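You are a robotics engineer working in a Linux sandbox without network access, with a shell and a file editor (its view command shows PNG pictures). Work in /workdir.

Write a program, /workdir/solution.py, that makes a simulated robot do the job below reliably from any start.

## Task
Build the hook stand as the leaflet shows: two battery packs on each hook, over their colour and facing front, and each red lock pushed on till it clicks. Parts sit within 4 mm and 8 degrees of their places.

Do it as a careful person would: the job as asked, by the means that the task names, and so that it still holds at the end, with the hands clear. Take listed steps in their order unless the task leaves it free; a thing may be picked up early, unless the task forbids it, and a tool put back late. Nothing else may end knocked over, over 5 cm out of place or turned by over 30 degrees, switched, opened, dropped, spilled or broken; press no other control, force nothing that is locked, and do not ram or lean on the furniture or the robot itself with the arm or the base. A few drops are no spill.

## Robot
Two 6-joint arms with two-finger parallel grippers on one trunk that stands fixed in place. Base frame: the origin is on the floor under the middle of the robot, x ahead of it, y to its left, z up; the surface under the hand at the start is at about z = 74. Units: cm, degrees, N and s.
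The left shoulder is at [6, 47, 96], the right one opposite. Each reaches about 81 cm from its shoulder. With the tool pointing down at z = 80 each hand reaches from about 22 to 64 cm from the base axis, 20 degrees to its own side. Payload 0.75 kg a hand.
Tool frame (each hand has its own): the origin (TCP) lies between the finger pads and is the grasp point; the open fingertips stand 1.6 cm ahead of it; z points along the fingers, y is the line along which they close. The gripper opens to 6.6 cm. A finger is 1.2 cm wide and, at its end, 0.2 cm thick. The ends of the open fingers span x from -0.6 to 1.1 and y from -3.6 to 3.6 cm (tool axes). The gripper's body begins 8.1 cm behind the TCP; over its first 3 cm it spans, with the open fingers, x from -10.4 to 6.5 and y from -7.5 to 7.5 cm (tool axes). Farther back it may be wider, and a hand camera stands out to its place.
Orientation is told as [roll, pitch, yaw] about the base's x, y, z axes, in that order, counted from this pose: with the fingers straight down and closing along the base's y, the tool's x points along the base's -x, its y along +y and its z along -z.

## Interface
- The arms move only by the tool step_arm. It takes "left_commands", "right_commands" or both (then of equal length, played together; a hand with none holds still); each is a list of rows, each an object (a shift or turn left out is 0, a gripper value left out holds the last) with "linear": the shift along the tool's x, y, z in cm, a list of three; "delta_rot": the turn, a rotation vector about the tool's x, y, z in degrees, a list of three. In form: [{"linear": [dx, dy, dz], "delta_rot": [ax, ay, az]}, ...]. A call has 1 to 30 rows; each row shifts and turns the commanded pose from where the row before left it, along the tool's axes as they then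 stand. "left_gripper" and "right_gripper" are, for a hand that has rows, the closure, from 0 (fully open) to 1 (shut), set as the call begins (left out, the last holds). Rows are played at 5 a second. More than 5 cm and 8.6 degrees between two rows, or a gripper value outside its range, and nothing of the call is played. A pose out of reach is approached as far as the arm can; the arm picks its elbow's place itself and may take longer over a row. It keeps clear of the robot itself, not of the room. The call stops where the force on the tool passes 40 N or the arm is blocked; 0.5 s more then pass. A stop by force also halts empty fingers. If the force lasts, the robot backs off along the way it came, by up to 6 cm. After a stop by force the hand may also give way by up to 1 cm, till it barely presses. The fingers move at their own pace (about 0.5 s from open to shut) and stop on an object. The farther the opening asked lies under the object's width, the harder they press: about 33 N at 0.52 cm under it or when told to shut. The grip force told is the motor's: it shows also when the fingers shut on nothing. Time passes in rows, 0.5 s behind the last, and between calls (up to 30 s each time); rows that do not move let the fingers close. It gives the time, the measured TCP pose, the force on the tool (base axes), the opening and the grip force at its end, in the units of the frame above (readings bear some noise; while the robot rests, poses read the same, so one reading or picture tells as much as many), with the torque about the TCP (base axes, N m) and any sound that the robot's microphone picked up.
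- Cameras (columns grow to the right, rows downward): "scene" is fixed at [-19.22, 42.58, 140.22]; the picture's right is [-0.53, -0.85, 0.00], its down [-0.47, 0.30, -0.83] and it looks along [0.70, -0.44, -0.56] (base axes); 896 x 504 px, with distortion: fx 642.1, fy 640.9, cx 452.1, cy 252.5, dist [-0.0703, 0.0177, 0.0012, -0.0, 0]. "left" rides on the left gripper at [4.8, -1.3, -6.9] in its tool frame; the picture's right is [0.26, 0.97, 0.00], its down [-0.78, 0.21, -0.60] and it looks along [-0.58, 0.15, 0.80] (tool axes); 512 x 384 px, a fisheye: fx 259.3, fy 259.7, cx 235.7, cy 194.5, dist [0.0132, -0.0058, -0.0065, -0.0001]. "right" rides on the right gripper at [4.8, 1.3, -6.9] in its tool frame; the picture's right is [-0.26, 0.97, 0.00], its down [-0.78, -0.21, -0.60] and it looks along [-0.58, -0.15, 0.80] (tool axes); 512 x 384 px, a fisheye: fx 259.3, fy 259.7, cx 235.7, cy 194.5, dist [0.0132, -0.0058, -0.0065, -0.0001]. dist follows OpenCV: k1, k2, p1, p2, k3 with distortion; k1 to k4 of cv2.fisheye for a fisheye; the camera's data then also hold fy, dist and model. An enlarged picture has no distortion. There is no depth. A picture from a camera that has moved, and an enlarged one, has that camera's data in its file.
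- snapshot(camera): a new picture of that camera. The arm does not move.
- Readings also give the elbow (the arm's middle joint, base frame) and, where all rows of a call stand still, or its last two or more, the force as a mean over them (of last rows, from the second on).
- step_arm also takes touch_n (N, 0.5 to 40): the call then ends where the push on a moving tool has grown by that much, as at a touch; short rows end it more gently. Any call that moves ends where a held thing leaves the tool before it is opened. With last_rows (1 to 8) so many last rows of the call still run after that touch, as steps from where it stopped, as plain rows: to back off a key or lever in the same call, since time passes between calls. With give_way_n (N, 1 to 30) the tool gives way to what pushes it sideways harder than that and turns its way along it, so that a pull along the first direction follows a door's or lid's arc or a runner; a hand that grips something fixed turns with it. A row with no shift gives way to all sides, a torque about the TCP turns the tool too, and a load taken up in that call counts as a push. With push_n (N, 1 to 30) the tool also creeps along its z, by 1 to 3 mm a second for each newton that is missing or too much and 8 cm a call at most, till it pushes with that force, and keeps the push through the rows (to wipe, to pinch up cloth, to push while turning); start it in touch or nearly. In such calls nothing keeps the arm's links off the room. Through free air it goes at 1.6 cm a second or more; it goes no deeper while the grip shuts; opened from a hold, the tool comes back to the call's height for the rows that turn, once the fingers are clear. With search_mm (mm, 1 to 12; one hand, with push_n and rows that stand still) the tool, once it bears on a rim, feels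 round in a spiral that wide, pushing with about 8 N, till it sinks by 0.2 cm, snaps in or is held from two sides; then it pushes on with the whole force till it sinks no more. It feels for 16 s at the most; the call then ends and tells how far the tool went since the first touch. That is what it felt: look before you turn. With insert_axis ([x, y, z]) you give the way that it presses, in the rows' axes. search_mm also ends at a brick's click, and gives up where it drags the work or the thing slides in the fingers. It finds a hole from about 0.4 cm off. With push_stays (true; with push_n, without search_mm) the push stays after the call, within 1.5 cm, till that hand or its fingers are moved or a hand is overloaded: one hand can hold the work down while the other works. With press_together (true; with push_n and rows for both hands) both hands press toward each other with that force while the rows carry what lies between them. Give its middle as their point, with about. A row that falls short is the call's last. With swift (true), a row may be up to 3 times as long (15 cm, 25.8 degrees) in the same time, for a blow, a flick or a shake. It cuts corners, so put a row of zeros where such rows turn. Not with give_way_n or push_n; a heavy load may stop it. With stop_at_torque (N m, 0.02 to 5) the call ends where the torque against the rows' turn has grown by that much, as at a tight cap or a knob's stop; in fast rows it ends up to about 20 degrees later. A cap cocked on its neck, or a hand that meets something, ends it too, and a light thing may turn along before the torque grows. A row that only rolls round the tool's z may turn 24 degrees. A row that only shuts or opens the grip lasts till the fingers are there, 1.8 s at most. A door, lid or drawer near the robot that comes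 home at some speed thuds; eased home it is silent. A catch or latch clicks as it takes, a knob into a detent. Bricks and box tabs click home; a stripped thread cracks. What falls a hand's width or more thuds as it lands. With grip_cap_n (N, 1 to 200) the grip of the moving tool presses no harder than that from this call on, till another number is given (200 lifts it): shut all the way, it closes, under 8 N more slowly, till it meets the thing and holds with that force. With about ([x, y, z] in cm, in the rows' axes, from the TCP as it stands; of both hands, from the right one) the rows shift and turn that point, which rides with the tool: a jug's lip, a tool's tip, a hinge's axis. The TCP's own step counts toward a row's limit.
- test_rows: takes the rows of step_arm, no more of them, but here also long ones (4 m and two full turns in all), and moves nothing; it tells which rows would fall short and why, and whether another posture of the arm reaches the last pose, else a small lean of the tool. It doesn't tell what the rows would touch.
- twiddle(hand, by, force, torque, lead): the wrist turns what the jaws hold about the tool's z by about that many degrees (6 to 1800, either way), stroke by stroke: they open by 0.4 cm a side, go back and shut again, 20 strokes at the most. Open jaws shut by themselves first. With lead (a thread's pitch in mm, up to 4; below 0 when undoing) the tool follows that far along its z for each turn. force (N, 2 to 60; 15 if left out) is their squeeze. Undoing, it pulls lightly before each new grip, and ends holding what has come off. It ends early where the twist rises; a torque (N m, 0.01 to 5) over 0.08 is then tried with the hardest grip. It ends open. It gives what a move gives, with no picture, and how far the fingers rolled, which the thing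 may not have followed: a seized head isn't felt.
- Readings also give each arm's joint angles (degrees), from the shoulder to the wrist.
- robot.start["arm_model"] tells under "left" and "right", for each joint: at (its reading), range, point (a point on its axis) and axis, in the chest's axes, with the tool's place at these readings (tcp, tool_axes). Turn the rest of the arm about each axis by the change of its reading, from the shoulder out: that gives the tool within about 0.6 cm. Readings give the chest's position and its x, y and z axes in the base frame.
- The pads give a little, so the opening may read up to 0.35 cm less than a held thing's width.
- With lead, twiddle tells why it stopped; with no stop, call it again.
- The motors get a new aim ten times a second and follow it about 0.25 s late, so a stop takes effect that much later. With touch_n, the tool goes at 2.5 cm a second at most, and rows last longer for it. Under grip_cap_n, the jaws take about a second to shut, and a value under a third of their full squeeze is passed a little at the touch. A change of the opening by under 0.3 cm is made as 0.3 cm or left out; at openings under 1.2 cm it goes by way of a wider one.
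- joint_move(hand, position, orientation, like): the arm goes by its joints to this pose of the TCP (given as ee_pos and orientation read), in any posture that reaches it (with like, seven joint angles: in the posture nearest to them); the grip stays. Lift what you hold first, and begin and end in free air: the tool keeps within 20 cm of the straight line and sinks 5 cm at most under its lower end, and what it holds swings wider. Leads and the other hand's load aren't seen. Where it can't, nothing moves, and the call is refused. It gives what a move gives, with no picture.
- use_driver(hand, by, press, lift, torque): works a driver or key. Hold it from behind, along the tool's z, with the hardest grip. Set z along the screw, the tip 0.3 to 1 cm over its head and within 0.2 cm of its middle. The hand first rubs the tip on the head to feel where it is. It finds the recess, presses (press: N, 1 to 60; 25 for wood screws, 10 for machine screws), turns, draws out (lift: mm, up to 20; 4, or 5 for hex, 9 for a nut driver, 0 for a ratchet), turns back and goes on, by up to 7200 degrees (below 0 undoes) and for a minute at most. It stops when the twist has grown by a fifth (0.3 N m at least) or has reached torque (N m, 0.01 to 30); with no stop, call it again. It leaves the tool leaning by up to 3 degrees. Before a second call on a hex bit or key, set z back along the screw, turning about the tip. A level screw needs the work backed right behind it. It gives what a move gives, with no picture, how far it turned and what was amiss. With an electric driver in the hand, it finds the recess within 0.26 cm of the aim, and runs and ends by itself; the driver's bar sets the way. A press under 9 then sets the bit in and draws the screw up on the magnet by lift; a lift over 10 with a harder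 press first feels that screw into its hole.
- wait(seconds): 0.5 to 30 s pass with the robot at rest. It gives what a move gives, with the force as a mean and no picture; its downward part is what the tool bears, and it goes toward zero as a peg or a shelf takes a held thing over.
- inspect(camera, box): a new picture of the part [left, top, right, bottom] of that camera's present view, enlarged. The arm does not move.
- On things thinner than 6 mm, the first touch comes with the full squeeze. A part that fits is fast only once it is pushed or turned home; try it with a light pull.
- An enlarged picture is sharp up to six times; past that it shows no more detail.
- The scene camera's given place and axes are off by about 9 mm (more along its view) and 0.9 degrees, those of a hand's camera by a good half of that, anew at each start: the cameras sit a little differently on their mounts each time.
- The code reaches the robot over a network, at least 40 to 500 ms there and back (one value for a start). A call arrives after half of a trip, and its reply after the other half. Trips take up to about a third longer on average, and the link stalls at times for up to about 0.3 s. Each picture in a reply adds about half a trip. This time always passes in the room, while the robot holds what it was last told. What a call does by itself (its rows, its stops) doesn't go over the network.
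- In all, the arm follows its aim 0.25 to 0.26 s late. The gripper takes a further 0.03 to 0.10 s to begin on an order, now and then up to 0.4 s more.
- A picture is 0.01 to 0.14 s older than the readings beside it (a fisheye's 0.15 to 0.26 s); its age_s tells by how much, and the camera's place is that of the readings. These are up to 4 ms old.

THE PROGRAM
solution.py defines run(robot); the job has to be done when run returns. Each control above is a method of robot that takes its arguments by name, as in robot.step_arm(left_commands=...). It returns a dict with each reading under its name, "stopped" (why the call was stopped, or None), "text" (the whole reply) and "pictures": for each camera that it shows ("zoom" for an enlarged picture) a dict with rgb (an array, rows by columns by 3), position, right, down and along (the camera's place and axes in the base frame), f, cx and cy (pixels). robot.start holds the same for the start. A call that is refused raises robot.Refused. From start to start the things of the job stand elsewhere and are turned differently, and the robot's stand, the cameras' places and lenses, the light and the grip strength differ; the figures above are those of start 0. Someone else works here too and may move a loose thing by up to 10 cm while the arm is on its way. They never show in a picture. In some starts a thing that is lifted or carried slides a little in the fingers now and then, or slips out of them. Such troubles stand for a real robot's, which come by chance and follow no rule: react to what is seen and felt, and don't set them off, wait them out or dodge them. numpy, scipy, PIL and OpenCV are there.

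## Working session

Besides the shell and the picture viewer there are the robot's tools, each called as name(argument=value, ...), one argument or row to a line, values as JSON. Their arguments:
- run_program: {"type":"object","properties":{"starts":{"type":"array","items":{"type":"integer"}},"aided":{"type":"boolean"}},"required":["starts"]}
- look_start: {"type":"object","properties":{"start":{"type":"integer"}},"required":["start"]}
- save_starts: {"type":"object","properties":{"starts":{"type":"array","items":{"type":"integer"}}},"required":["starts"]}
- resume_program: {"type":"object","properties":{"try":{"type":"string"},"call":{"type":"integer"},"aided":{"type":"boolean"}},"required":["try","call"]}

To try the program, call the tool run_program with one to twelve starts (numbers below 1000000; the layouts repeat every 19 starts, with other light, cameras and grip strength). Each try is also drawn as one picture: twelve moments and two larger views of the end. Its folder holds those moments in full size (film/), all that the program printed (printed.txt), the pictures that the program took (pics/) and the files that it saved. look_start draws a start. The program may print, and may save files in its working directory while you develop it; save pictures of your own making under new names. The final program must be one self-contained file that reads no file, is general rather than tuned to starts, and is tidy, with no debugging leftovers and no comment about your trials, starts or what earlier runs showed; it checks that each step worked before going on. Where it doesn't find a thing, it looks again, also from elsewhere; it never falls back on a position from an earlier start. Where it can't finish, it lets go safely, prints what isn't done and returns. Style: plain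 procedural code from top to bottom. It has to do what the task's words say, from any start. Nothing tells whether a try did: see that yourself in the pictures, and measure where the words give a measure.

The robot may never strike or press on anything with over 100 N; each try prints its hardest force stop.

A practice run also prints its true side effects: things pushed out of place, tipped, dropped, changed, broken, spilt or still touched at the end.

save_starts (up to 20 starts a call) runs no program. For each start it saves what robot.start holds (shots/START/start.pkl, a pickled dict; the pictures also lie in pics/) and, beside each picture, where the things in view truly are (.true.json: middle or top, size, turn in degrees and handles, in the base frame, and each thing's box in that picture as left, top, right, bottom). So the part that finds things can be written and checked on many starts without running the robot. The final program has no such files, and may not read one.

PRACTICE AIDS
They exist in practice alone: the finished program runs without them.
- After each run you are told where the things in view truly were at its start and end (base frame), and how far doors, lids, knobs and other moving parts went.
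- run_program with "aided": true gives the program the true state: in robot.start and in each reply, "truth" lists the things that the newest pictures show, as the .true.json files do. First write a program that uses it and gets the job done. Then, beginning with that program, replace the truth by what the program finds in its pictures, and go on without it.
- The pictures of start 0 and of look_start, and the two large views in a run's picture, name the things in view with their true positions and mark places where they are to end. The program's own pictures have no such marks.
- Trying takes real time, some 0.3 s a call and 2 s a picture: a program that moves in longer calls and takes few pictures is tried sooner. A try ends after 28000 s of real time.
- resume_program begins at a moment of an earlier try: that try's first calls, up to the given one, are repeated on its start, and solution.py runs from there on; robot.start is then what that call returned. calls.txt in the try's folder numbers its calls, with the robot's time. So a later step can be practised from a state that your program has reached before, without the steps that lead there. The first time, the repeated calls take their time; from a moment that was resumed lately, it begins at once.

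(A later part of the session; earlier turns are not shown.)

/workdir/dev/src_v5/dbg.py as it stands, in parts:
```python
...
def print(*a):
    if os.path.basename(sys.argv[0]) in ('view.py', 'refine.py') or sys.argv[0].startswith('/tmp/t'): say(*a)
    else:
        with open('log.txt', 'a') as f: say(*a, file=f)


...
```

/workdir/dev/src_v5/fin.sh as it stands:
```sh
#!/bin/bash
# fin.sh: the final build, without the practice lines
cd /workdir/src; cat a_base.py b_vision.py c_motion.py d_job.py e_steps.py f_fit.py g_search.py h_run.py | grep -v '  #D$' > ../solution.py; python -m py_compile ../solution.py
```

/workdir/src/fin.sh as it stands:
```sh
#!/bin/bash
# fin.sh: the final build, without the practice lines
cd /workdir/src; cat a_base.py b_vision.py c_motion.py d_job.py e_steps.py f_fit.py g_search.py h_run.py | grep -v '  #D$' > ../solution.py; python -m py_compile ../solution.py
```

```bash
cd /workdir; sed -n 1600,1880p solution.py
```

```text
    return there


# ---------------------------------------------------------------- mounting parts

# For each kind of part: the points that must be in place, the axes across its way in, the step of that way at
# which it has entered, what to photograph (from its place), and its play there or how it settles when let go.
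MOUNTING = {
    'bar': ([(0, -16, 0), (0, 16, 0)], [0, 1], 2, box(span(1), span(17), (0, 7)), (0.05, 0.7, 0.1, 0.04, 0.07, 0.03)),
    'hook': ([(0, -1.2, -2), (0, 1.2, -2)], [0, 1], 4, box((-6, 3), span(4), (-3, 5)), (0.3, 0.5, 1.2, 0.02, 0.08, 0.03)),
    'pack': ([(0, 0, HOLE_MIDDLE)], [1, 2], 2, box((-6.5, 4), span(5), (-3, 7)), (2, 3, 3, 0.15, 0.1, 0.1)),
    'lock': ([(1, 0, 0)], [1, 2], 2, box((-3, 5), span(3.5), span(3.5)), (2, 2, 2, 0.1, 0.1, 0.1))}


def steps_of_job():
    """For each part, in the leaflet's order: what it is mounted on, and its pose there."""
    hooks = ['hook %d' % (k + 1) for k in range(4)]
    steps = {'crossbar': ('stand', pose((0, 0, BAR_SEAT)))}
    steps.update({hook: ('crossbar', pose((0, y, NOTCH_FLOOR))) for hook, y in zip(hooks, LABELS.values())})
    for turn, x in ((1, -3.05), (2, -5.45)):
        steps.update({'%s pack %d' % (colour, turn): (hook, PEG @ pose((x, 0, -HANG_POINT))) for hook, colour in zip(hooks, LABELS)})
    steps.update({hook.replace('hook', 'lock'): (hook, PEG @ pose((PEG_TIP + 0.08, 0, 0))) for hook in hooks})
    return steps


STEPS = steps_of_job()


def kind_of(w, name):
    return w['nodes'][name]['kind']['name']


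def way_in(w, name):
    """A part's poses, in its base's frame, from clear of its place, by the mouth, to home."""
    goal = STEPS[name][1]
    tip, up = PEG_TIP - goal[0, 3], HANG_POINT - HOLE_MIDDLE
    return goal @ pose({
        'bar': [(0, 0, 3.6), (0, 0, 2.5), (0, 0, 1.3), (0, 0, -0.1)],
        'hook': [(-0.3, 0, 3.6), (-0.3, 0, 2.7), (-0.3, 0, 2.05), (0.1, 0, 2.05), (0, 0, 1), (0, 0, -0.1)],
        'pack': [(tip - 1.5, 0, up), (tip - 0.45, 0, up), (tip + 1, 0, up), (0, 0, up), (0, 0, 0.08)],
        'lock': [(-2.6, 0, 0), (-1.5, 0, 0), (-0.4, 0, 0), (0, 0, 0)]}[kind_of(w, name)])


def distance_from_home(w, name):
    """How far the part's key points and middle are from their places; 20 degrees count as 1 cm."""
    (base, goal), node = STEPS[name], w['nodes'][name]
    points = MOUNTING[kind_of(w, name)][0] + [node['shape']['points'].mean(0)]
    goals = goal @ node['kind']['symmetries']
    turns = norm(twist(inv(goals) @ where(w, name, base))[:, :3] * [len(goals) < 3, 1, 1], axis=1)
    return min(max(norm(misses(w, name, base, G, points), axis=1).max(), turn / 20) for G, turn in zip(goals, turns))


def is_done(w, name):
    node = w['nodes'][name]
    in_place = node['parent'] == STEPS[name][0] and not node.get('lost') and distance_from_home(w, name) < 0.33
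    return in_place and (kind_of(w, name) != 'lock' or node.get('clicked', False))


def is_engaged(w, name):
    """Whether the part is far enough into its seat, or onto its peg, to stay there."""
    (base, goal), kind = STEPS[name], kind_of(w, name)
    keys = np.array(MOUNTING[kind][0], float)
    if kind in ('pack', 'lock'):
        x, y, z = carry(inv(PEG) @ where(w, name, base), keys)[0]
        return PEG_TIP - 0.1 < x < 0 and np.hypot(y, z) < 0.9
    goals = goal @ w['nodes'][name]['kind']['symmetries']
    return any((np.abs(misses(w, name, base, G, keys)) < [0.5, 0.5, 1.6]).all() for G in goals)


def seat(w, name, within=0.3):
    """A bar, hook or lock that is about in its place is taken to sit there, within its play."""
    if name in STEPS and kind_of(w, name) != 'pack' and distance_from_home(w, name) < within:
        put(w, name, *STEPS[name], MOUNTING[kind_of(w, name)][4])


def hand_bodies(w, hand, T):
    """A gripper that lets its part go at the tool pose T and backs off."""
    return [body for tool in (T, backed_off(T)) for body in gripper_bodies(hand, tool, opening_for(w['nodes'][hand]['grasp']))]


def watch(w, name):
    """Posts the free hand where it sees the held part meet its base; returns the cameras to use."""
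    hand, base = w['nodes'][name]['parent'], STEPS[name][0]
    keys, way = np.array(MOUNTING[kind_of(w, name)][0], float), way_in(w, name)
    points = np.vstack([points_of(w, name, base), carry(where(w, base) @ way[1], keys)])
    near = [norm(points[:, None] - carry(T, keys), axis=2).min(1) < 2 for T in (where(w, name), where(w, base) @ way[2])]
    points = points[near[0] | near[1]]
    unlike = [view_of(w, hand, points), 0.8 * view_of(w, 'scene', points)]
    unlike += [LEFT, UP] if kind_of(w, name) == 'bar' else []
    busy = hand_bodies(w, hand, tool_for(w, name, base, way[-1]))
    return (hand, OTHER[hand], 'scene') if aim_camera(w, OTHER[hand], points, unlike, busy) else (hand, 'scene')


def check(w, name, eyes, slid=0.0):
    """Looks at a held part together with its base.  A hold in which the part has turned far is not trusted."""
    (base, goal), node = STEPS[name], w['nodes'][name]
    may_have_slid(w, name, slid)
    confirm(w, eyes, name, base, points=carry(where(w, base) @ goal, MOUNTING[kind_of(w, name)][3]))
    grasp = w['nodes'][node['parent']]['grasp']
    if norm(twist(grasp['tool'] @ node['T'])[:3]) > 17:
        grasp['cost'] += 3
        raise Setback('the %s has turned in the fingers' % name)


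def front_votes(name, T, views):
    """Above zero if the pack at this pose shows lettering on its front or the white barcode on its back; below, if not."""
    votes, colour = 0, TINTS[MATERIALS.index(name.split()[0]), :2]
    for picture, camera, bodies in views:
        facing = unit((T - camera)[:3, 3]) @ T[:3, 0]
        band, card = (carry(T, box(-0.125 * np.sign(facing), y, z)) for y, z in
                      ((np.linspace(-2.2, 2.2, 23), np.linspace(1.75, 2.45, 5)), ((-2.4, -2, -1.6, 1.6, 2, 2.4), (3.7, 4, 4.3))))
        at = [project(picture, carry(inv(camera), points))[None] for points in (band, card)]
        on_band, on_card = (tint(pixels(picture['image'], some))[0, :, :2] @ colour / (colour @ colour) for some in at)
        in_view = ((at[0] > 0) & (at[0] < picture['image'].shape[1::-1])).all() and share_seen(scenery(bodies), camera[:3, 3], band) > 0.9
        if in_view and np.median(on_card) > 0.45:
            most_colour = np.percentile(on_band.reshape(23, 5).mean(1), 90) / np.median(on_card)
            votes += facing * abs(facing) * np.clip((most_colour - 0.38) / 0.1, -1, 1)
    return votes


def check_front(w, name):
    """Makes sure that a held pack which has been out of sight is not back to front."""
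    hand, T = w['nodes'][name]['parent'], where(w, name)
    band = carry(T, box(0, np.linspace(-2.2, 2.2, 5), (1.8, 2.4)))
    eyes = [hand, 'scene'] + [OTHER[hand]] * aim_camera(w, OTHER[hand], band, T[:3, 1:3].T)
    pictures = [take_picture(w, eye, points_of(w, name)) for eye in eyes]
    may_have_slid(w, name)
    seen = observe(w, pictures, [name]).get(name, 0) > 0.6
    others = [body for body in all_bodies(w) if body[0] != name]
    views = [(picture, where(w, picture['camera']), others) for picture in pictures]
    if seen and front_votes(name, where(w, name), views) < -0.15:
        rename_frame(w, name, spin('z', 180))
        raise Setback('the %s is back to front' % name)


def enter(w, name, eyes):
    """Lines the held part up with the mouth of its place and moves it in a little way.

    A lock that will not go on is taken to have its hole at the other end.
    """
    hand, base, way = w['nodes'][name]['parent'], STEPS[name][0], way_in(w, name)
    keys, across, inside = MOUNTING[kind_of(w, name)][:3]
    is_lock = kind_of(w, name) == 'lock'
    for _ in range(2 if is_lock and w['nodes'][name].get('either way round') else 4):
        settle(w, hand, tool_for(w, name, base, way[0]), within=0.3)
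        for _ in range(2):
            check(w, name, eyes)
            for _ in range(4):
                off = np.abs(misses(w, name, base, way[1], keys)).max(0)
                if off[across].max() < 0.1 and off.max() < 0.25:
                    break
                go_straight(w, hand, tool_for(w, name, base, way[1]), step=0.7, pace=1.0)
        for stop in way[2:inside + 1]:
            ease(w, hand, tool_for(w, name, base, stop))
        check(w, name, eyes, 1.0)
        if np.abs(misses(w, name, base, way[inside], keys)).max() < 0.45:
            return
    if is_lock:
        rename_frame(w, name, spin('z', 180))
    raise Setback('the %s does not go onto the %s' % (name, base))


def go_home(w, name, eyes, stops):
    """Eases the held part along the rest of its way."""
    hand, base, keys = w['nodes'][name]['parent'], STEPS[name][0], MOUNTING[kind_of(w, name)][0]
    for stop in stops[:-1]:
        ease(w, hand, tool_for(w, name, base, stop))
        check(w, name, eyes, 0.5)
    for _ in range(3):
        ease(w, hand, tool_for(w, name, base, stops[-1]))
        check(w, name, eyes, 0.5)
        off = np.abs(misses(w, name, base, stops[-1], keys)).max()
        if off < 0.25 or off > 0.5 and kind_of(w, name) == 'hook':
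            break
    if off > 0.5:
        raise Setback('the %s does not go home' % name)


def back_out(w, name):
    """Draws the held part gently off its base; True if it has come clear."""
    hand = w['nodes'][name]['parent']
    outside, mouth = (where(w, STEPS[name][0]) @ way_in(w, name)[:2])[:, :3, 3]
    out = unit(outside - mouth)
    return ease(w, hand, pose(out * max((outside - where(w, name)[:3, 3]) @ out, 0)) @ where(w, hand), within=0.7)


def click(w, name):
    """Pushes a held lock on, harder and harder till it snaps, while the other hand holds the stand down.

    Returns how far the hand rose, which may have lifted the hook.
    """
    hand, base = w['nodes'][name]['parent'], STEPS[name][0]
    spots = sorted(box(-10, np.arange(-15, 16, 3), 0.6), key=lambda spot: abs(spot[1] - 0.6 * where(w, name, 'stand')[1, 3]))
    w['nodes'][hand]['grasp']['cost'] += 3
    helper, poses = fingertip_hold(w, 'stand', spots, [OTHER[hand]], hand_bodies(w, hand, where(w, hand)))
    bear_down(w, 'stand', helper, poses, (10, 20, 28))
    try:
        forces = [5] if w['snaps'] else np.arange(5, 31, 2.5)
        rise = push(w, hand, where(w, hand), where(w, base)[:3, 0], forces, 1.2, -0.2 * UP)[2]
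        relax(w, hand)
        w['nodes'][name]['clicked'] = w['snaps'] > 0 or not back_out(w, name)
    finally:
        lift_off(w, 'stand', helper, poses)
        loosen(w, 'stand', (0, 0, 0.7, 0.2, 0.2, 0))
    if not w['nodes'][name]['clicked']:
        raise Setback('the %s does not click' % name)
    return rise


def tamp(w, name):
    """Presses a bar or a hook that has stuck on its way down into its seat."""
    spots = [(0, 0, 0.28)] if kind_of(w, name) == 'hook' else box(0, (0, 7.4, -7.4), 3.1)
    for hand in SIDE:
        rest(w, hand)
    hand, poses = fingertip_hold(w, name, spots, list(SIDE))
    bear_down(w, name, hand, poses, (4, 8, 12, 15))
    lift_off(w, name, hand, poses)
    seat(w, name, np.inf)
    loosen(w, name, (0, 0, 0, 0, 0, 0.3))
    confirm(w, (hand, 'scene'), name)
    rest(w, hand)
    if not is_done(w, name):
        raise Setback('the %s does not go home' % name)


def mount(w, name):
    """Takes a part to its place on its base, by sight and by touch, and checks that it stays there."""
    base, kind, way = STEPS[name][0], kind_of(w, name), way_in(w, name)
    keys, _, inside, _, play_there = MOUNTING[kind]
    on_base, rise = w['nodes'][name]['parent'] == base, 0
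    if on_base:
        hand, grasp = grasp_in_place(w, name, where(w, base) @ way[-2:])
        rest(w, OTHER[hand])
        grip(w, hand, name, grasp)
    else:
        hand = fetch(w, name, where(w, base) @ way)
        rest(w, OTHER[hand])
        travel(w, hand, tool_for(w, name, base, way[0] @ inv(way[1]) @ way[0]))
        if kind == 'pack' and w['nodes'][name].get('either way round'):
            check_front(w, name)
    seat(w, base)
    eyes = watch(w, name)
    w['snaps'], w['nodes'][name]['clicked'] = 0, False
    try:
        check(w, name, eyes, 1.0)
        if not on_base:
            enter(w, name, eyes)
        go_home(w, name, eyes, way[-2:] if on_base else way[inside + 1:])
        if kind == 'lock':
            rise = click(w, name)
    except Setback:
        stays = kind in ('bar', 'hook') and is_engaged(w, name)
        if still_holds(w, hand) and (stays or not back_out(w, name)):
            let_go(w, hand, name, base)
        raise
    relax(w, hand)
    let_go(w, hand, name, base)
    loosen(w, name, play_there, keys[0] if kind == 'pack' else (0, 0, 0))
    seat(w, name, np.inf if kind == 'lock' else 0.3)
    loosen(w, base, (0, 0, 0, 0, 0, max(rise, 0)))
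    support = look(w, (hand, 'scene') if kind == 'lock' else eyes, name, base) or 0
    if support < 0.6 or not is_done(w, name):
        raise Setback('the %s does not sit right' % name)
    if rise > 0.3:
        tamp(w, base)


# ---------------------------------------------------------------- searching for a thing

PATCHES = box((-20, 1), np.arange(-44, 45, 22), 0)
GROUNDS = [MATERIALS.index(material) for material in ('table', 'board', 'dark')]


def compare_with_ground(picture, camera, scene, material):
    """Two maps of a picture: the depth of the known things, and each pixel's strangeness.

    That is 1 where the pixel shows this material instead of the ground, -1 where it shows the ground, else about 0.
    """
    height, width = picture['image'].shape[:2]
    grid = box(np.linspace(3, height - 4, height // 7), np.linspace(3, width - 4, width // 7))[:, ::-1]
    depth, hit = cast(scene, camera[:3, 3], np.c_[(grid - picture['centre']) / picture['f'], np.ones(len(grid))] @ camera[:3, :3].T)
```

```bash
cd /workdir; sed -n 1880,2250p solution.py
```

```text
    depth, hit = cast(scene, camera[:3, 3], np.c_[(grid - picture['centre']) / picture['f'], np.ones(len(grid))] @ camera[:3, :3].T)

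    def all_over(cells):
        cells = cv2.erode(cells.reshape(height // 7, -1).astype(np.uint8), np.ones((2, 2)))
        return cv2.resize(cells.astype(np.float32), (width, height)) > 0.9

    expected = np.where(hit < 0, VAGUE, scene['material'][hit])
    colour, strange = tint(cv2.GaussianBlur(picture['image'], (0, 0), 1.0)), np.zeros((height, width), np.float32)
    unsure = all_over(np.isin(expected, [VAGUE, *GROUNDS]) & np.isin(scene['owner'][hit], ('kit', 'stand')))
    least = np.ones((height, width), np.float32)
    for ground in GROUNDS:
        bare = all_over(expected == ground)
        if bare.sum() > 1500:
            some = colour[bare][::5]
            off = norm(some - TINTS[ground], axis=1)
            usual = np.median(some[off <= np.percentile(off, 70)], axis=0)
            change = colour - usual
            change[..., 2] *= np.where(change[..., 2] < 0, 0.3, 1)
            scatter = 0.02 + np.minimum(np.median(np.abs(change[bare][::5]), axis=0), 0.03)
            differs = ((norm(change / scatter, axis=2) - 2) / 2.5).clip(0, 1)
            agrees = (0.7 + unit(change) @ unit((TINTS[material] - TINTS[ground]) * [1, 1, 0.5])).clip(0, 1)
            value = differs * (1 + agrees) - 1
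            strange[bare], least, unsure = value[bare], np.minimum(least, value), unsure & ~bare
    strange[unsure] = 0.5 * least[unsure]
    depth = cv2.resize(np.minimum(depth, 500).reshape(height // 7, -1).astype(np.float32), (width, height))
    return {'depth': depth, 'strange': strange}


def post_cameras(w, name, points, unlike, overview):
    """Brings a free hand to where it sees these points of a thing; returns the cameras to use."""
    eyes = ['scene']
    for hand in sorted(SIDE, key=lambda hand: -SIDE[hand] * points[:, 1].mean()):
        if not held_by(w, hand) and len(eyes) == 1:
            if not held_by(w, OTHER[hand]):
                rest(w, OTHER[hand])
            eyes += [hand] * aim_camera(w, hand, points, unlike, overview=overview)
    return eyes + [hand for hand in SIDE if held_by(w, hand) == name]


def search_views(w, name, points, unlike=()):
    """Views of these points from the scene camera and from a hand: (picture, camera's pose, known bodies) each."""
    eyes = post_cameras(w, name, points, unlike, w['nodes'][name]['parent'] not in SIDE)
    pictures = [take_picture(w, eye, points) for eye in eyes]
    observe(w, pictures)
    bodies, material = all_bodies(w), w['nodes'][name]['shape']['material'][0]
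    cameras = [where(w, picture['camera']) for picture in pictures]
    return [(dict(picture, **compare_with_ground(picture, camera, scenery(bodies), material)), camera, bodies)
            for picture, camera in zip(pictures, cameras)]


def shaken(poses, middle, angle, shift):
    """The poses, each turned and shifted at random about a point of the thing."""
    size = RANDOM.uniform(0.2, 1.5, (len(poses), 1)) * RANDOM.normal(size=(len(poses), 6))
    return poses @ pose(middle) @ untwist(size * np.r_[np.broadcast_to(angle, 3), shift, shift, shift]) @ pose(-middle)


def lying_poses(shape, last, view, count=6000):
    """Poses in which a shape lies on the board, about as it last was or on any side, and covers a strange pixel."""
    picture, camera, _ = view
    rests, areas = resting_turns(shape)
    tumbled = spin('z', RANDOM.uniform(0, 360, count)) @ rests[RANDOM.choice(len(rests), count, p=areas ** 0.5 / (areas ** 0.5).sum())]
    upright = pose((0, 0, -carry(last, shape['points'])[:, 2].min())) @ last
    turns = np.concatenate([tumbled, spin('z', RANDOM.normal(0, 15, count // 3)) @ upright])
    anchors = carry(turns, RANDOM.choice(shape['points'], len(turns))[:, None])[:, 0]
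    weight = picture['strange'].ravel().astype(float).clip(1e-6) ** 3
    at = np.unravel_index(RANDOM.choice(len(weight), len(turns), p=weight / weight.sum()), picture['strange'].shape)
    rays = np.c_[(np.c_[at[1], at[0]] - picture['centre']) / picture['f'], np.ones(len(turns))] @ camera[:3, :3].T
    spots = camera[:3, 3] + rays * ((BOARD_TOP + anchors[:, 2] - camera[2, 3]) / np.minimum(rays[:, 2], -0.05))[:, None]
    return pose(spots - anchors) @ turns


def inner_points(shape, count=80):
    """Points spread through the parts of a shape that have its own colour."""
    low, high = shape['corners'].min(1), shape['corners'].max(1)
    areas = np.sort(high - low)[:, 1:].prod(1) * (shape['material'] != VAGUE)
    solid = RANDOM.choice(len(areas), 2 * count, p=areas / areas.sum())
    points = RANDOM.uniform(low[solid], high[solid])
    return points[(np.einsum('npk,nk->np', shape['planes'][solid, :, :3], points) + shape['planes'][solid, :, 3]).max(1) < 0][:count]


def strangeness_at(view, image, points):
    """A map's values at sets of points (base frame); zero at those that are hidden or outside the picture."""
    picture, camera, _ = view
    points = carry(inv(camera), points)
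    at = project(picture, points)
    seen = ((at > 0) & (at < image.shape[::-1])).all(2) & (points[..., 2] < pixels(picture['depth'], at) + 1.5)
    return pixels(image, at) * seen


def guess_poses(w, name, views, last):
    """Scores and poses, best first, in which the thing would explain the strange pixels of the views."""
    shape = w['nodes'][name]['shape']
    points, middle = inner_points(shape), shape['points'].mean(0)
    radius, area_form = norm(points - middle, axis=1).max(), inv(np.cov(points.T))
    area_form /= np.linalg.eigvalsh(area_form).max()      # gives the square of the share of its area that is seen
    maps = []
    for picture, camera, _ in views:
        small = cv2.resize(picture['strange'].clip(0), None, fx=0.125, fy=0.125, interpolation=cv2.INTER_AREA)
        around = cv2.GaussianBlur(small, (0, 0), 0.125 * min(radius, 5) * picture['f'] / norm((last - camera)[:3, 3]))
        lonely = (1 - 1.3 * cv2.resize(around, picture['strange'].shape[::-1])).clip(0)
        maps.append(cv2.GaussianBlur(picture['strange'] * np.where(picture['strange'] > 0, lonely, 0.6).astype(np.float32), (0, 0), 1.5))
    poses = [last[None], shaken(np.tile(last, (1500, 1, 1)), middle, 25, 1.5)]
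    if w['nodes'][name]['parent'] in SIDE:
        pinch = where(w, w['nodes'][name]['parent']) @ pose((0.35, 0, 1.1))
        slides = pose(RANDOM.normal(size=(4000, 3)) * [0.7, 0, 0.7]) @ spin('y', RANDOM.normal(0, 50, 4000))
        poses.append(pinch @ slides @ inv(pinch) @ last)
    else:
        poses += [lying_poses(shape, last, view) for view in views]
    poses = np.concatenate(poses)
    arms = np.sqrt(np.var(points, axis=0).sum() - np.var(points, axis=0))
    for step in (1.0, 1.0, 0.8, 0.6, 0.5, 0.4, 0.3, 0.2, 0.1):
        score = np.zeros(len(poses))
        for view, image in zip(views, maps):
            covered = np.concatenate([strangeness_at(view, image, carry(some, points)).mean(1) for some in np.array_split(poses, 4)])
            sight = unit((inv(poses) @ view[1])[:, :3, 3])
            score += covered * (((sight @ area_form) * sight).sum(1) + 0.05) ** 0.35
        centres = carry(poses, middle[None])[:, 0]
        score -= 0.5 * (BOARD_TOP - 0.9 - carry(poses, points)[..., 2].min(1)).clip(0)
        order = np.argsort(-score)
        niche = np.round(np.c_[centres / 3, poses[:, :3, :2].reshape(-1, 6) / 0.7])[order]
        best = order[np.sort(np.unique(niche, axis=0, return_index=True)[1])][:150]
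        score, kept = score[best], poses[best]
        angles = step * np.minimum(np.degrees(0.5 / arms), 20)
        poses = np.concatenate([kept, shaken(np.repeat(kept, 20, 0), middle, angles, step * 0.6)])
    return score, kept


def plausibility(w, name, T):
    """Near 1 if a loose thing at this pose rests on something; less if it floats, sinks in or stands on its head."""
    node = w['nodes'][name]
    if node['parent'] in SIDE:
        return 1
    gap = clearance(fixtures(w), carry(T, node['shape']['points'])[None])[0]
    return (0.5 + 0.5 / (1 + (gap / 0.4) ** 2)) * (0.3 if name == 'crossbar' and T[2, 2] < -0.7 else 1)


def fit_anew(w, name, views, starts):
    """Fits the thing to the views from each starting pose; returns the best merit, support and pose."""
    shape, best = w['nodes'][name]['shape'], (0, 0, None)
    spread, inner = np.var(shape['points'], axis=0), inner_points(shape, 300)
    turns = np.minimum(np.degrees(0.4 / np.sqrt(spread.sum() - spread)), 10)
    slack = covariance({'T': np.eye(4)}, np.r_[turns, 0.4, 0.4, 0.4], shape['points'].mean(0))
    prior = np.kron(np.ones((len(views), len(views))) + 0.02 * np.eye(len(views)), slack)
    for T in starts:
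        result = fit([(picture, camera, [(name, shape, T)], bodies) for picture, camera, bodies in views], prior, search=2.0)
        if result:
            T = T @ untwist(result['twist'].mean(0))
            values = np.hstack([strangeness_at(view, view[0]['strange'], carry(T, inner)[None]) for view in views])
            evidence = values.sum() / (np.abs(values).sum() + 10)
            merit = (result['support'] - 0.5) * result['points'] ** 0.5 * (1 + evidence) / 2 * plausibility(w, name, T)
            if merit > best[0] and evidence > -0.1:
                best = merit, result['support'], T
    return best


def identify(w, name, views, last):
    """The thing's pose in the views, or None if nothing there has its outline."""
    shape = w['nodes'][name]['shape']
    middle = (shape['points'].min(0) + shape['points'].max(0)) / 2
    flips = pose(middle) @ np.concatenate([spin('x', (0, 90, 180, 270)), spin('y', (180,)), spin('z', (90, 180))]) @ pose(-middle)
    found = fit_anew(w, name, views, [last, *guess_poses(w, name, views, last)[1][:10]])
    if found[1] < 0.5:
        return None
    merit, support, T = max(found, fit_anew(w, name, views, found[2] @ flips), key=lambda entry: entry[0])
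    if support < 0.72 or merit < 2:
        return None
    alike = 0.15 * T[:3, 0] @ where(w, name)[:3, 0]
    if 'pack' in name and front_votes(name, T, views) + alike < 0 or 'lock' in name and alike < 0:
        return T @ spin('z', 180)
    return T


def children_of(w, name):
    return [child for child in STEPS if w['nodes'][child]['parent'] == name and not is_lost(w, child)]


def still_mounted(w, name):
    """Whether a close look, from one of two sides, shows a mounted part or what hangs on it where it was."""
    w['nodes'][name]['lost'] = False
    children = children_of(w, name)
    points, unlike = points_of(w, name, *children), [UP]
    for _ in range(2):
        loosen(w, name, MOUNTING[kind_of(w, name)][4])
        eyes = post_cameras(w, name, points, unlike, False)
        support = observe(w, [take_picture(w, eye, points) for eye in eyes], [name])
        unlike.append(view_of(w, eyes[-1], points))
        if is_engaged(w, name) and max(support.get(name, 0) + 0.1, np.median([support.get(child, 0) for child in children] or 0)) > 0.8:
            return True
    return False


def note_found(w, name, T, pictures):
    """Enters a thing that has been found in the estimate, with what it rests on; a fallen hook has shed its load."""
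    node = w['nodes'][name]
    parent = node['parent'] if node['parent'] in SIDE else 'kit'
    if parent == 'kit' and ('pack' in name or T[:3, 0] @ where(w, name)[:3, 0] < 0.8):
        node['either way round'] = True
    put(w, name, parent, inv(where(w, parent)) @ T, (2, 2, 2, 0.15, 0.15, 0.15))
    node['lost'] = False
    measure(w, pictures, [name])
    if parent == 'kit' and name in STEPS and not is_lost(w, STEPS[name][0]) and is_engaged(w, name):
        attach(w, name, STEPS[name][0])
    elif 'hook' in name:
        for child in children_of(w, name):
            attach(w, child, 'kit')
            w['nodes'][child]['lost'] = True


def search(w, name):
    """Finds a thing anew, patch by patch outward from where it last was, and on a second round from other sides."""
    node = w['nodes'][name]
    if name in STEPS and node['parent'] == STEPS[name][0] and still_mounted(w, name):
        return
    node['lost'], last, held = True, where(w, name), node['parent'] in SIDE
    corners = box(span(13), span(13), (0, 4))
    places = carry(where(w, 'kit'), PATCHES)
    places = [last[:3, 3] * [1, 1, 0] + [0, 0, BOARD_TOP], *places[np.argsort(norm(places - last[:3, 3], axis=1))]]
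    patches = [points_of(w, name)] if held else [np.vstack([corners + places[0], points_of(w, name)])] + [corners + p for p in places[1:]]
    seen_from = [[] for _ in patches]
    for k in list(range(len(patches))) * 2:
        views = search_views(w, name, patches[k], seen_from[k])
        seen_from[k].append(unit(patches[k].mean(0) - views[-1][1][:3, 3]))
        score, poses = guess_poses(w, name, views, last)
        candidates = [last] if k == 0 and fit_anew(w, name, views, [last])[1] > 0.65 else []
        for T in poses[score > 0.22]:
            if len(candidates) < 2 and all(norm((T - other)[:3, 3]) > 10 for other in candidates):
                candidates.append(T)
        for T in candidates:
            around = carry(T, node['shape']['points'])
            closer = search_views(w, name, np.vstack([around + 2, around - 2]), seen_from[k][-1:])
            T = identify(w, name, closer + views[1:], T if norm((T - last)[:3, 3]) > 3 else last)
            if T is not None:
                note_found(w, name, T, [view[0] for view in closer])
                return
    if held:
        put_down(w, node['parent'])
    raise Setback('the %s is nowhere to be seen' % name)


# ---------------------------------------------------------------- the job

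TRIES = 10


def withdraw(w, hand):
    """Draws a hand out of a tight place the way that gives it most room, and takes it to rest or its load to be seen."""
    arm, load = w['nodes'][hand], held_by(w, hand)
    if arm.get('shut') and not load:
        set_grip(w, hand, min(arm['width'] + 1.7, FULL_OPENING))
    T, scene, body = where(w, hand), obstacles(w, hand, [load]), hand_points(hand, arm['width'])
    if not load and arm_room(hand, joints(w, hand)[None], *body, scene)[0] < 1:
        goals = [backed_off(T), pose((0, 0, 4)) @ T, pose((-4, 0, 0)) @ T, pose((-3, 0, 3)) @ T]
        paths = [inverse(hand, blend(T, goal, 1.0)) for goal in goals]
        rooms = [arm_room(hand, q, *body, scene).mean() if reachable(q, -2).all() else -np.inf for q in paths]
        go_straight(w, hand, goals[np.argmax(rooms)], step=1.0)
    place = showing_place(w, load, [(hand, present_grasp(w, load))], fixtures(w, [load]))[1] if load else None
    if place is None:
        rest(w, hand)
    else:
        travel(w, hand, place @ inv(w['nodes'][load]['T']))


def free_hands(w):
    """Notes what has slipped out of the fingers and takes both hands out of the way."""
    for hand in SIDE:
        load = held_by(w, hand)
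        if load and not still_holds(w, hand):
            attach(w, load, 'kit')
            w['nodes'][load].update({'lost': True, 'either way round': True})
    for hand in sorted(SIDE, key=lambda hand: bool(held_by(w, hand))):
        withdraw(w, hand)


def take_stock(w, name):
    """After a setback: makes sure of what the part is to be mounted on, and finds the part itself anew."""
    free_hands(w)
    bases = [STEPS[name][0]]
    while bases[0] in STEPS:
        bases.insert(0, STEPS[bases[0]][0])
    for base in bases:
        if is_lost(w, base) or (look(w, ['scene'], base) or 1) < 0.6:
            search(w, base)
    search(w, name)


def next_step(w):
    return next((name for name in STEPS if not is_done(w, name)), None)


def do_step(w, name):
    for hand in SIDE:
        if held_by(w, hand) not in (None, name):
            put_down(w, hand)
    for other in STEPS:
        if is_lost(w, other):
            search(w, other)
    node = w['nodes'][name]
    if is_done(w, name):
        return
    node['tamped'] = kind_of(w, name) in ('bar', 'hook') and node['parent'] == STEPS[name][0] and not node.get('tamped')
    if node['tamped']:
        tamp(w, name)
    else:
        mount(w, name)


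def review(w):
    """Looks over the finished stand, hook by hook; what is not seen in its place counts as lost."""
    for hook, *packs, lock in (list(STEPS)[k::4] for k in range(1, 5)):
        names = [hook, *packs, lock]
        points = points_of(w, *names)
        hand = 'left' if points[:, 1].mean() > 0 else 'right'
        rest(w, OTHER[hand])
        eyes = ['scene'] + [hand] * aim_camera(w, hand, points, [AHEAD, UP])
        loosen(w, hook, (0, 0, 0, 0, 0, 0.2))
        for pack in packs:
            loosen(w, pack, (0, 0, 0, 0.15, 0, 0))
        support = observe(w, [take_picture(w, eye, points) for eye in eyes])
        for name in names:
            w['nodes'][name]['lost'] = support.get(name, 1) < 0.5


def build(w):
    """Works through the steps and reviews the result, going back to any step that has come undone."""
    setbacks, doubtful, reviewed = dict.fromkeys([*STEPS, None], 0), None, False
    for _ in range(TRIES * len(STEPS)):
        name = doubtful or next_step(w)
        try:
            if doubtful:
                take_stock(w, doubtful)
                doubtful = None
            elif name:
                reviewed = False
                do_step(w, name)
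            elif not reviewed:
                free_hands(w)
                review(w)
                reviewed = True
            else:
                return
        except Setback as setback:
            doubtful = name
            setbacks[name] += 3 if 'nowhere' in str(setback) else 1
            if setbacks[name] >= TRIES:
                raise
    raise Setback('steps keep coming undone')


def clear_hands(w):
    """Sets down whatever the hands hold and takes them to rest."""
    for _ in range(3):
        try:
            free_hands(w)
            for hand in SIDE:
                if held_by(w, hand):
                    put_down(w, hand)
            return
        except Setback as setback:
            print('While clearing the hands: %s.' % setback)


def run(robot):
    w = start_world(robot)
    try:
        survey(w)
        build(w)
    except Setback as setback:
        print('Stopping, since %s.' % setback)
    clear_hands(w)
    undone = [name for name in STEPS if not is_done(w, name)]
    print('Not done: %s.' % ', '.join(undone) if undone else 'The hook stand is built.')
```

```bash
cd /workdir; python - <<'E'
import ast,re
s=open('solution.py').read(); t=ast.parse(s)
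names=[n.name for n in t.body if isinstance(n,(ast.FunctionDef,ast.ClassDef))]
for n in t.body:
    if isinstance(n,ast.Assign):
        for x in ast.walk(n.targets[0]):
            if isinstance(x,ast.Name): names.append(x.id)
print('unused top-level:',[n for n in names if len(re.findall(r'\b'+n+r'\b',s))<2])
for f in t.body:
    if isinstance(f,ast.FunctionDef):
        st={x.id for x in ast.walk(f) if isinstance(x,ast.Name) and isinstance(x.ctx,ast.Store)}|{a.arg for a in f.args.args}
        ld={x.id for x in ast.walk(f) if isinstance(x,ast.Name) and isinstance(x.ctx,ast.Load)}
        u=st-ld-{'_'}
        if u: print(f.name,u)
import builtins
allst=set(names)|set(dir(builtins))|{'itertools','cv2','np','inv','norm','solve','ConvexHull','Rotation'}
for f in t.body:
    if isinstance(f,ast.FunctionDef):
        st={x.id for x in ast.walk(f) if isinstance(x,ast.Name) and isinstance(x.ctx,ast.Store)}|{x.arg for x in ast.walk(f) if isinstance(x,ast.arg)}|{x.name for x in ast.walk(f) if isinstance(x,(ast.FunctionDef,ast.ExceptHandler))}
        ld={x.id for x in ast.walk(f) if isinstance(x,ast.Name) and isinstance(x.ctx,ast.Load)}
        u=ld-st-allst
        if u: print('UNDEFINED',f.name,u)
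print(max(map(len,s.splitlines())))
E
grep -n "'mount'\|mount=" solution.py; grep -nE "open\(|pickle|truth|DBG" solution.py; ls runs | tail -5
```

```text
unused top-level: ['run']
141
1232:        add_node(w, eye + ' camera', spread, parent=parent, T=mount, mount=mount, lens=lens)
1357:def may_have_slid(w, name, amount=1.0):
mock_start14
mock_start18
mock_start3
mock_start8
mock_start9
```

```bash
cd /workdir/src; grep -n "\['mount'\]" *.py | cut -c1-160; sed -i 's/T=mount, mount=mount, lens=lens/T=mount, lens=lens/' d_job.py; grep -n "mount=mount" *.py | cut -c1-100; ./fin.sh; md5sum ../solution.py
```

```text
x_a.py:9:        print(h, n['zero'], sd[n['slot']], 'cam', twist(inv(c['mount']) @ c['T']), sd[c['slot']], 'drift', n['drift'])
fe87f0c5c7593fda926b499f5c5bd1ce  ../solution.py
```

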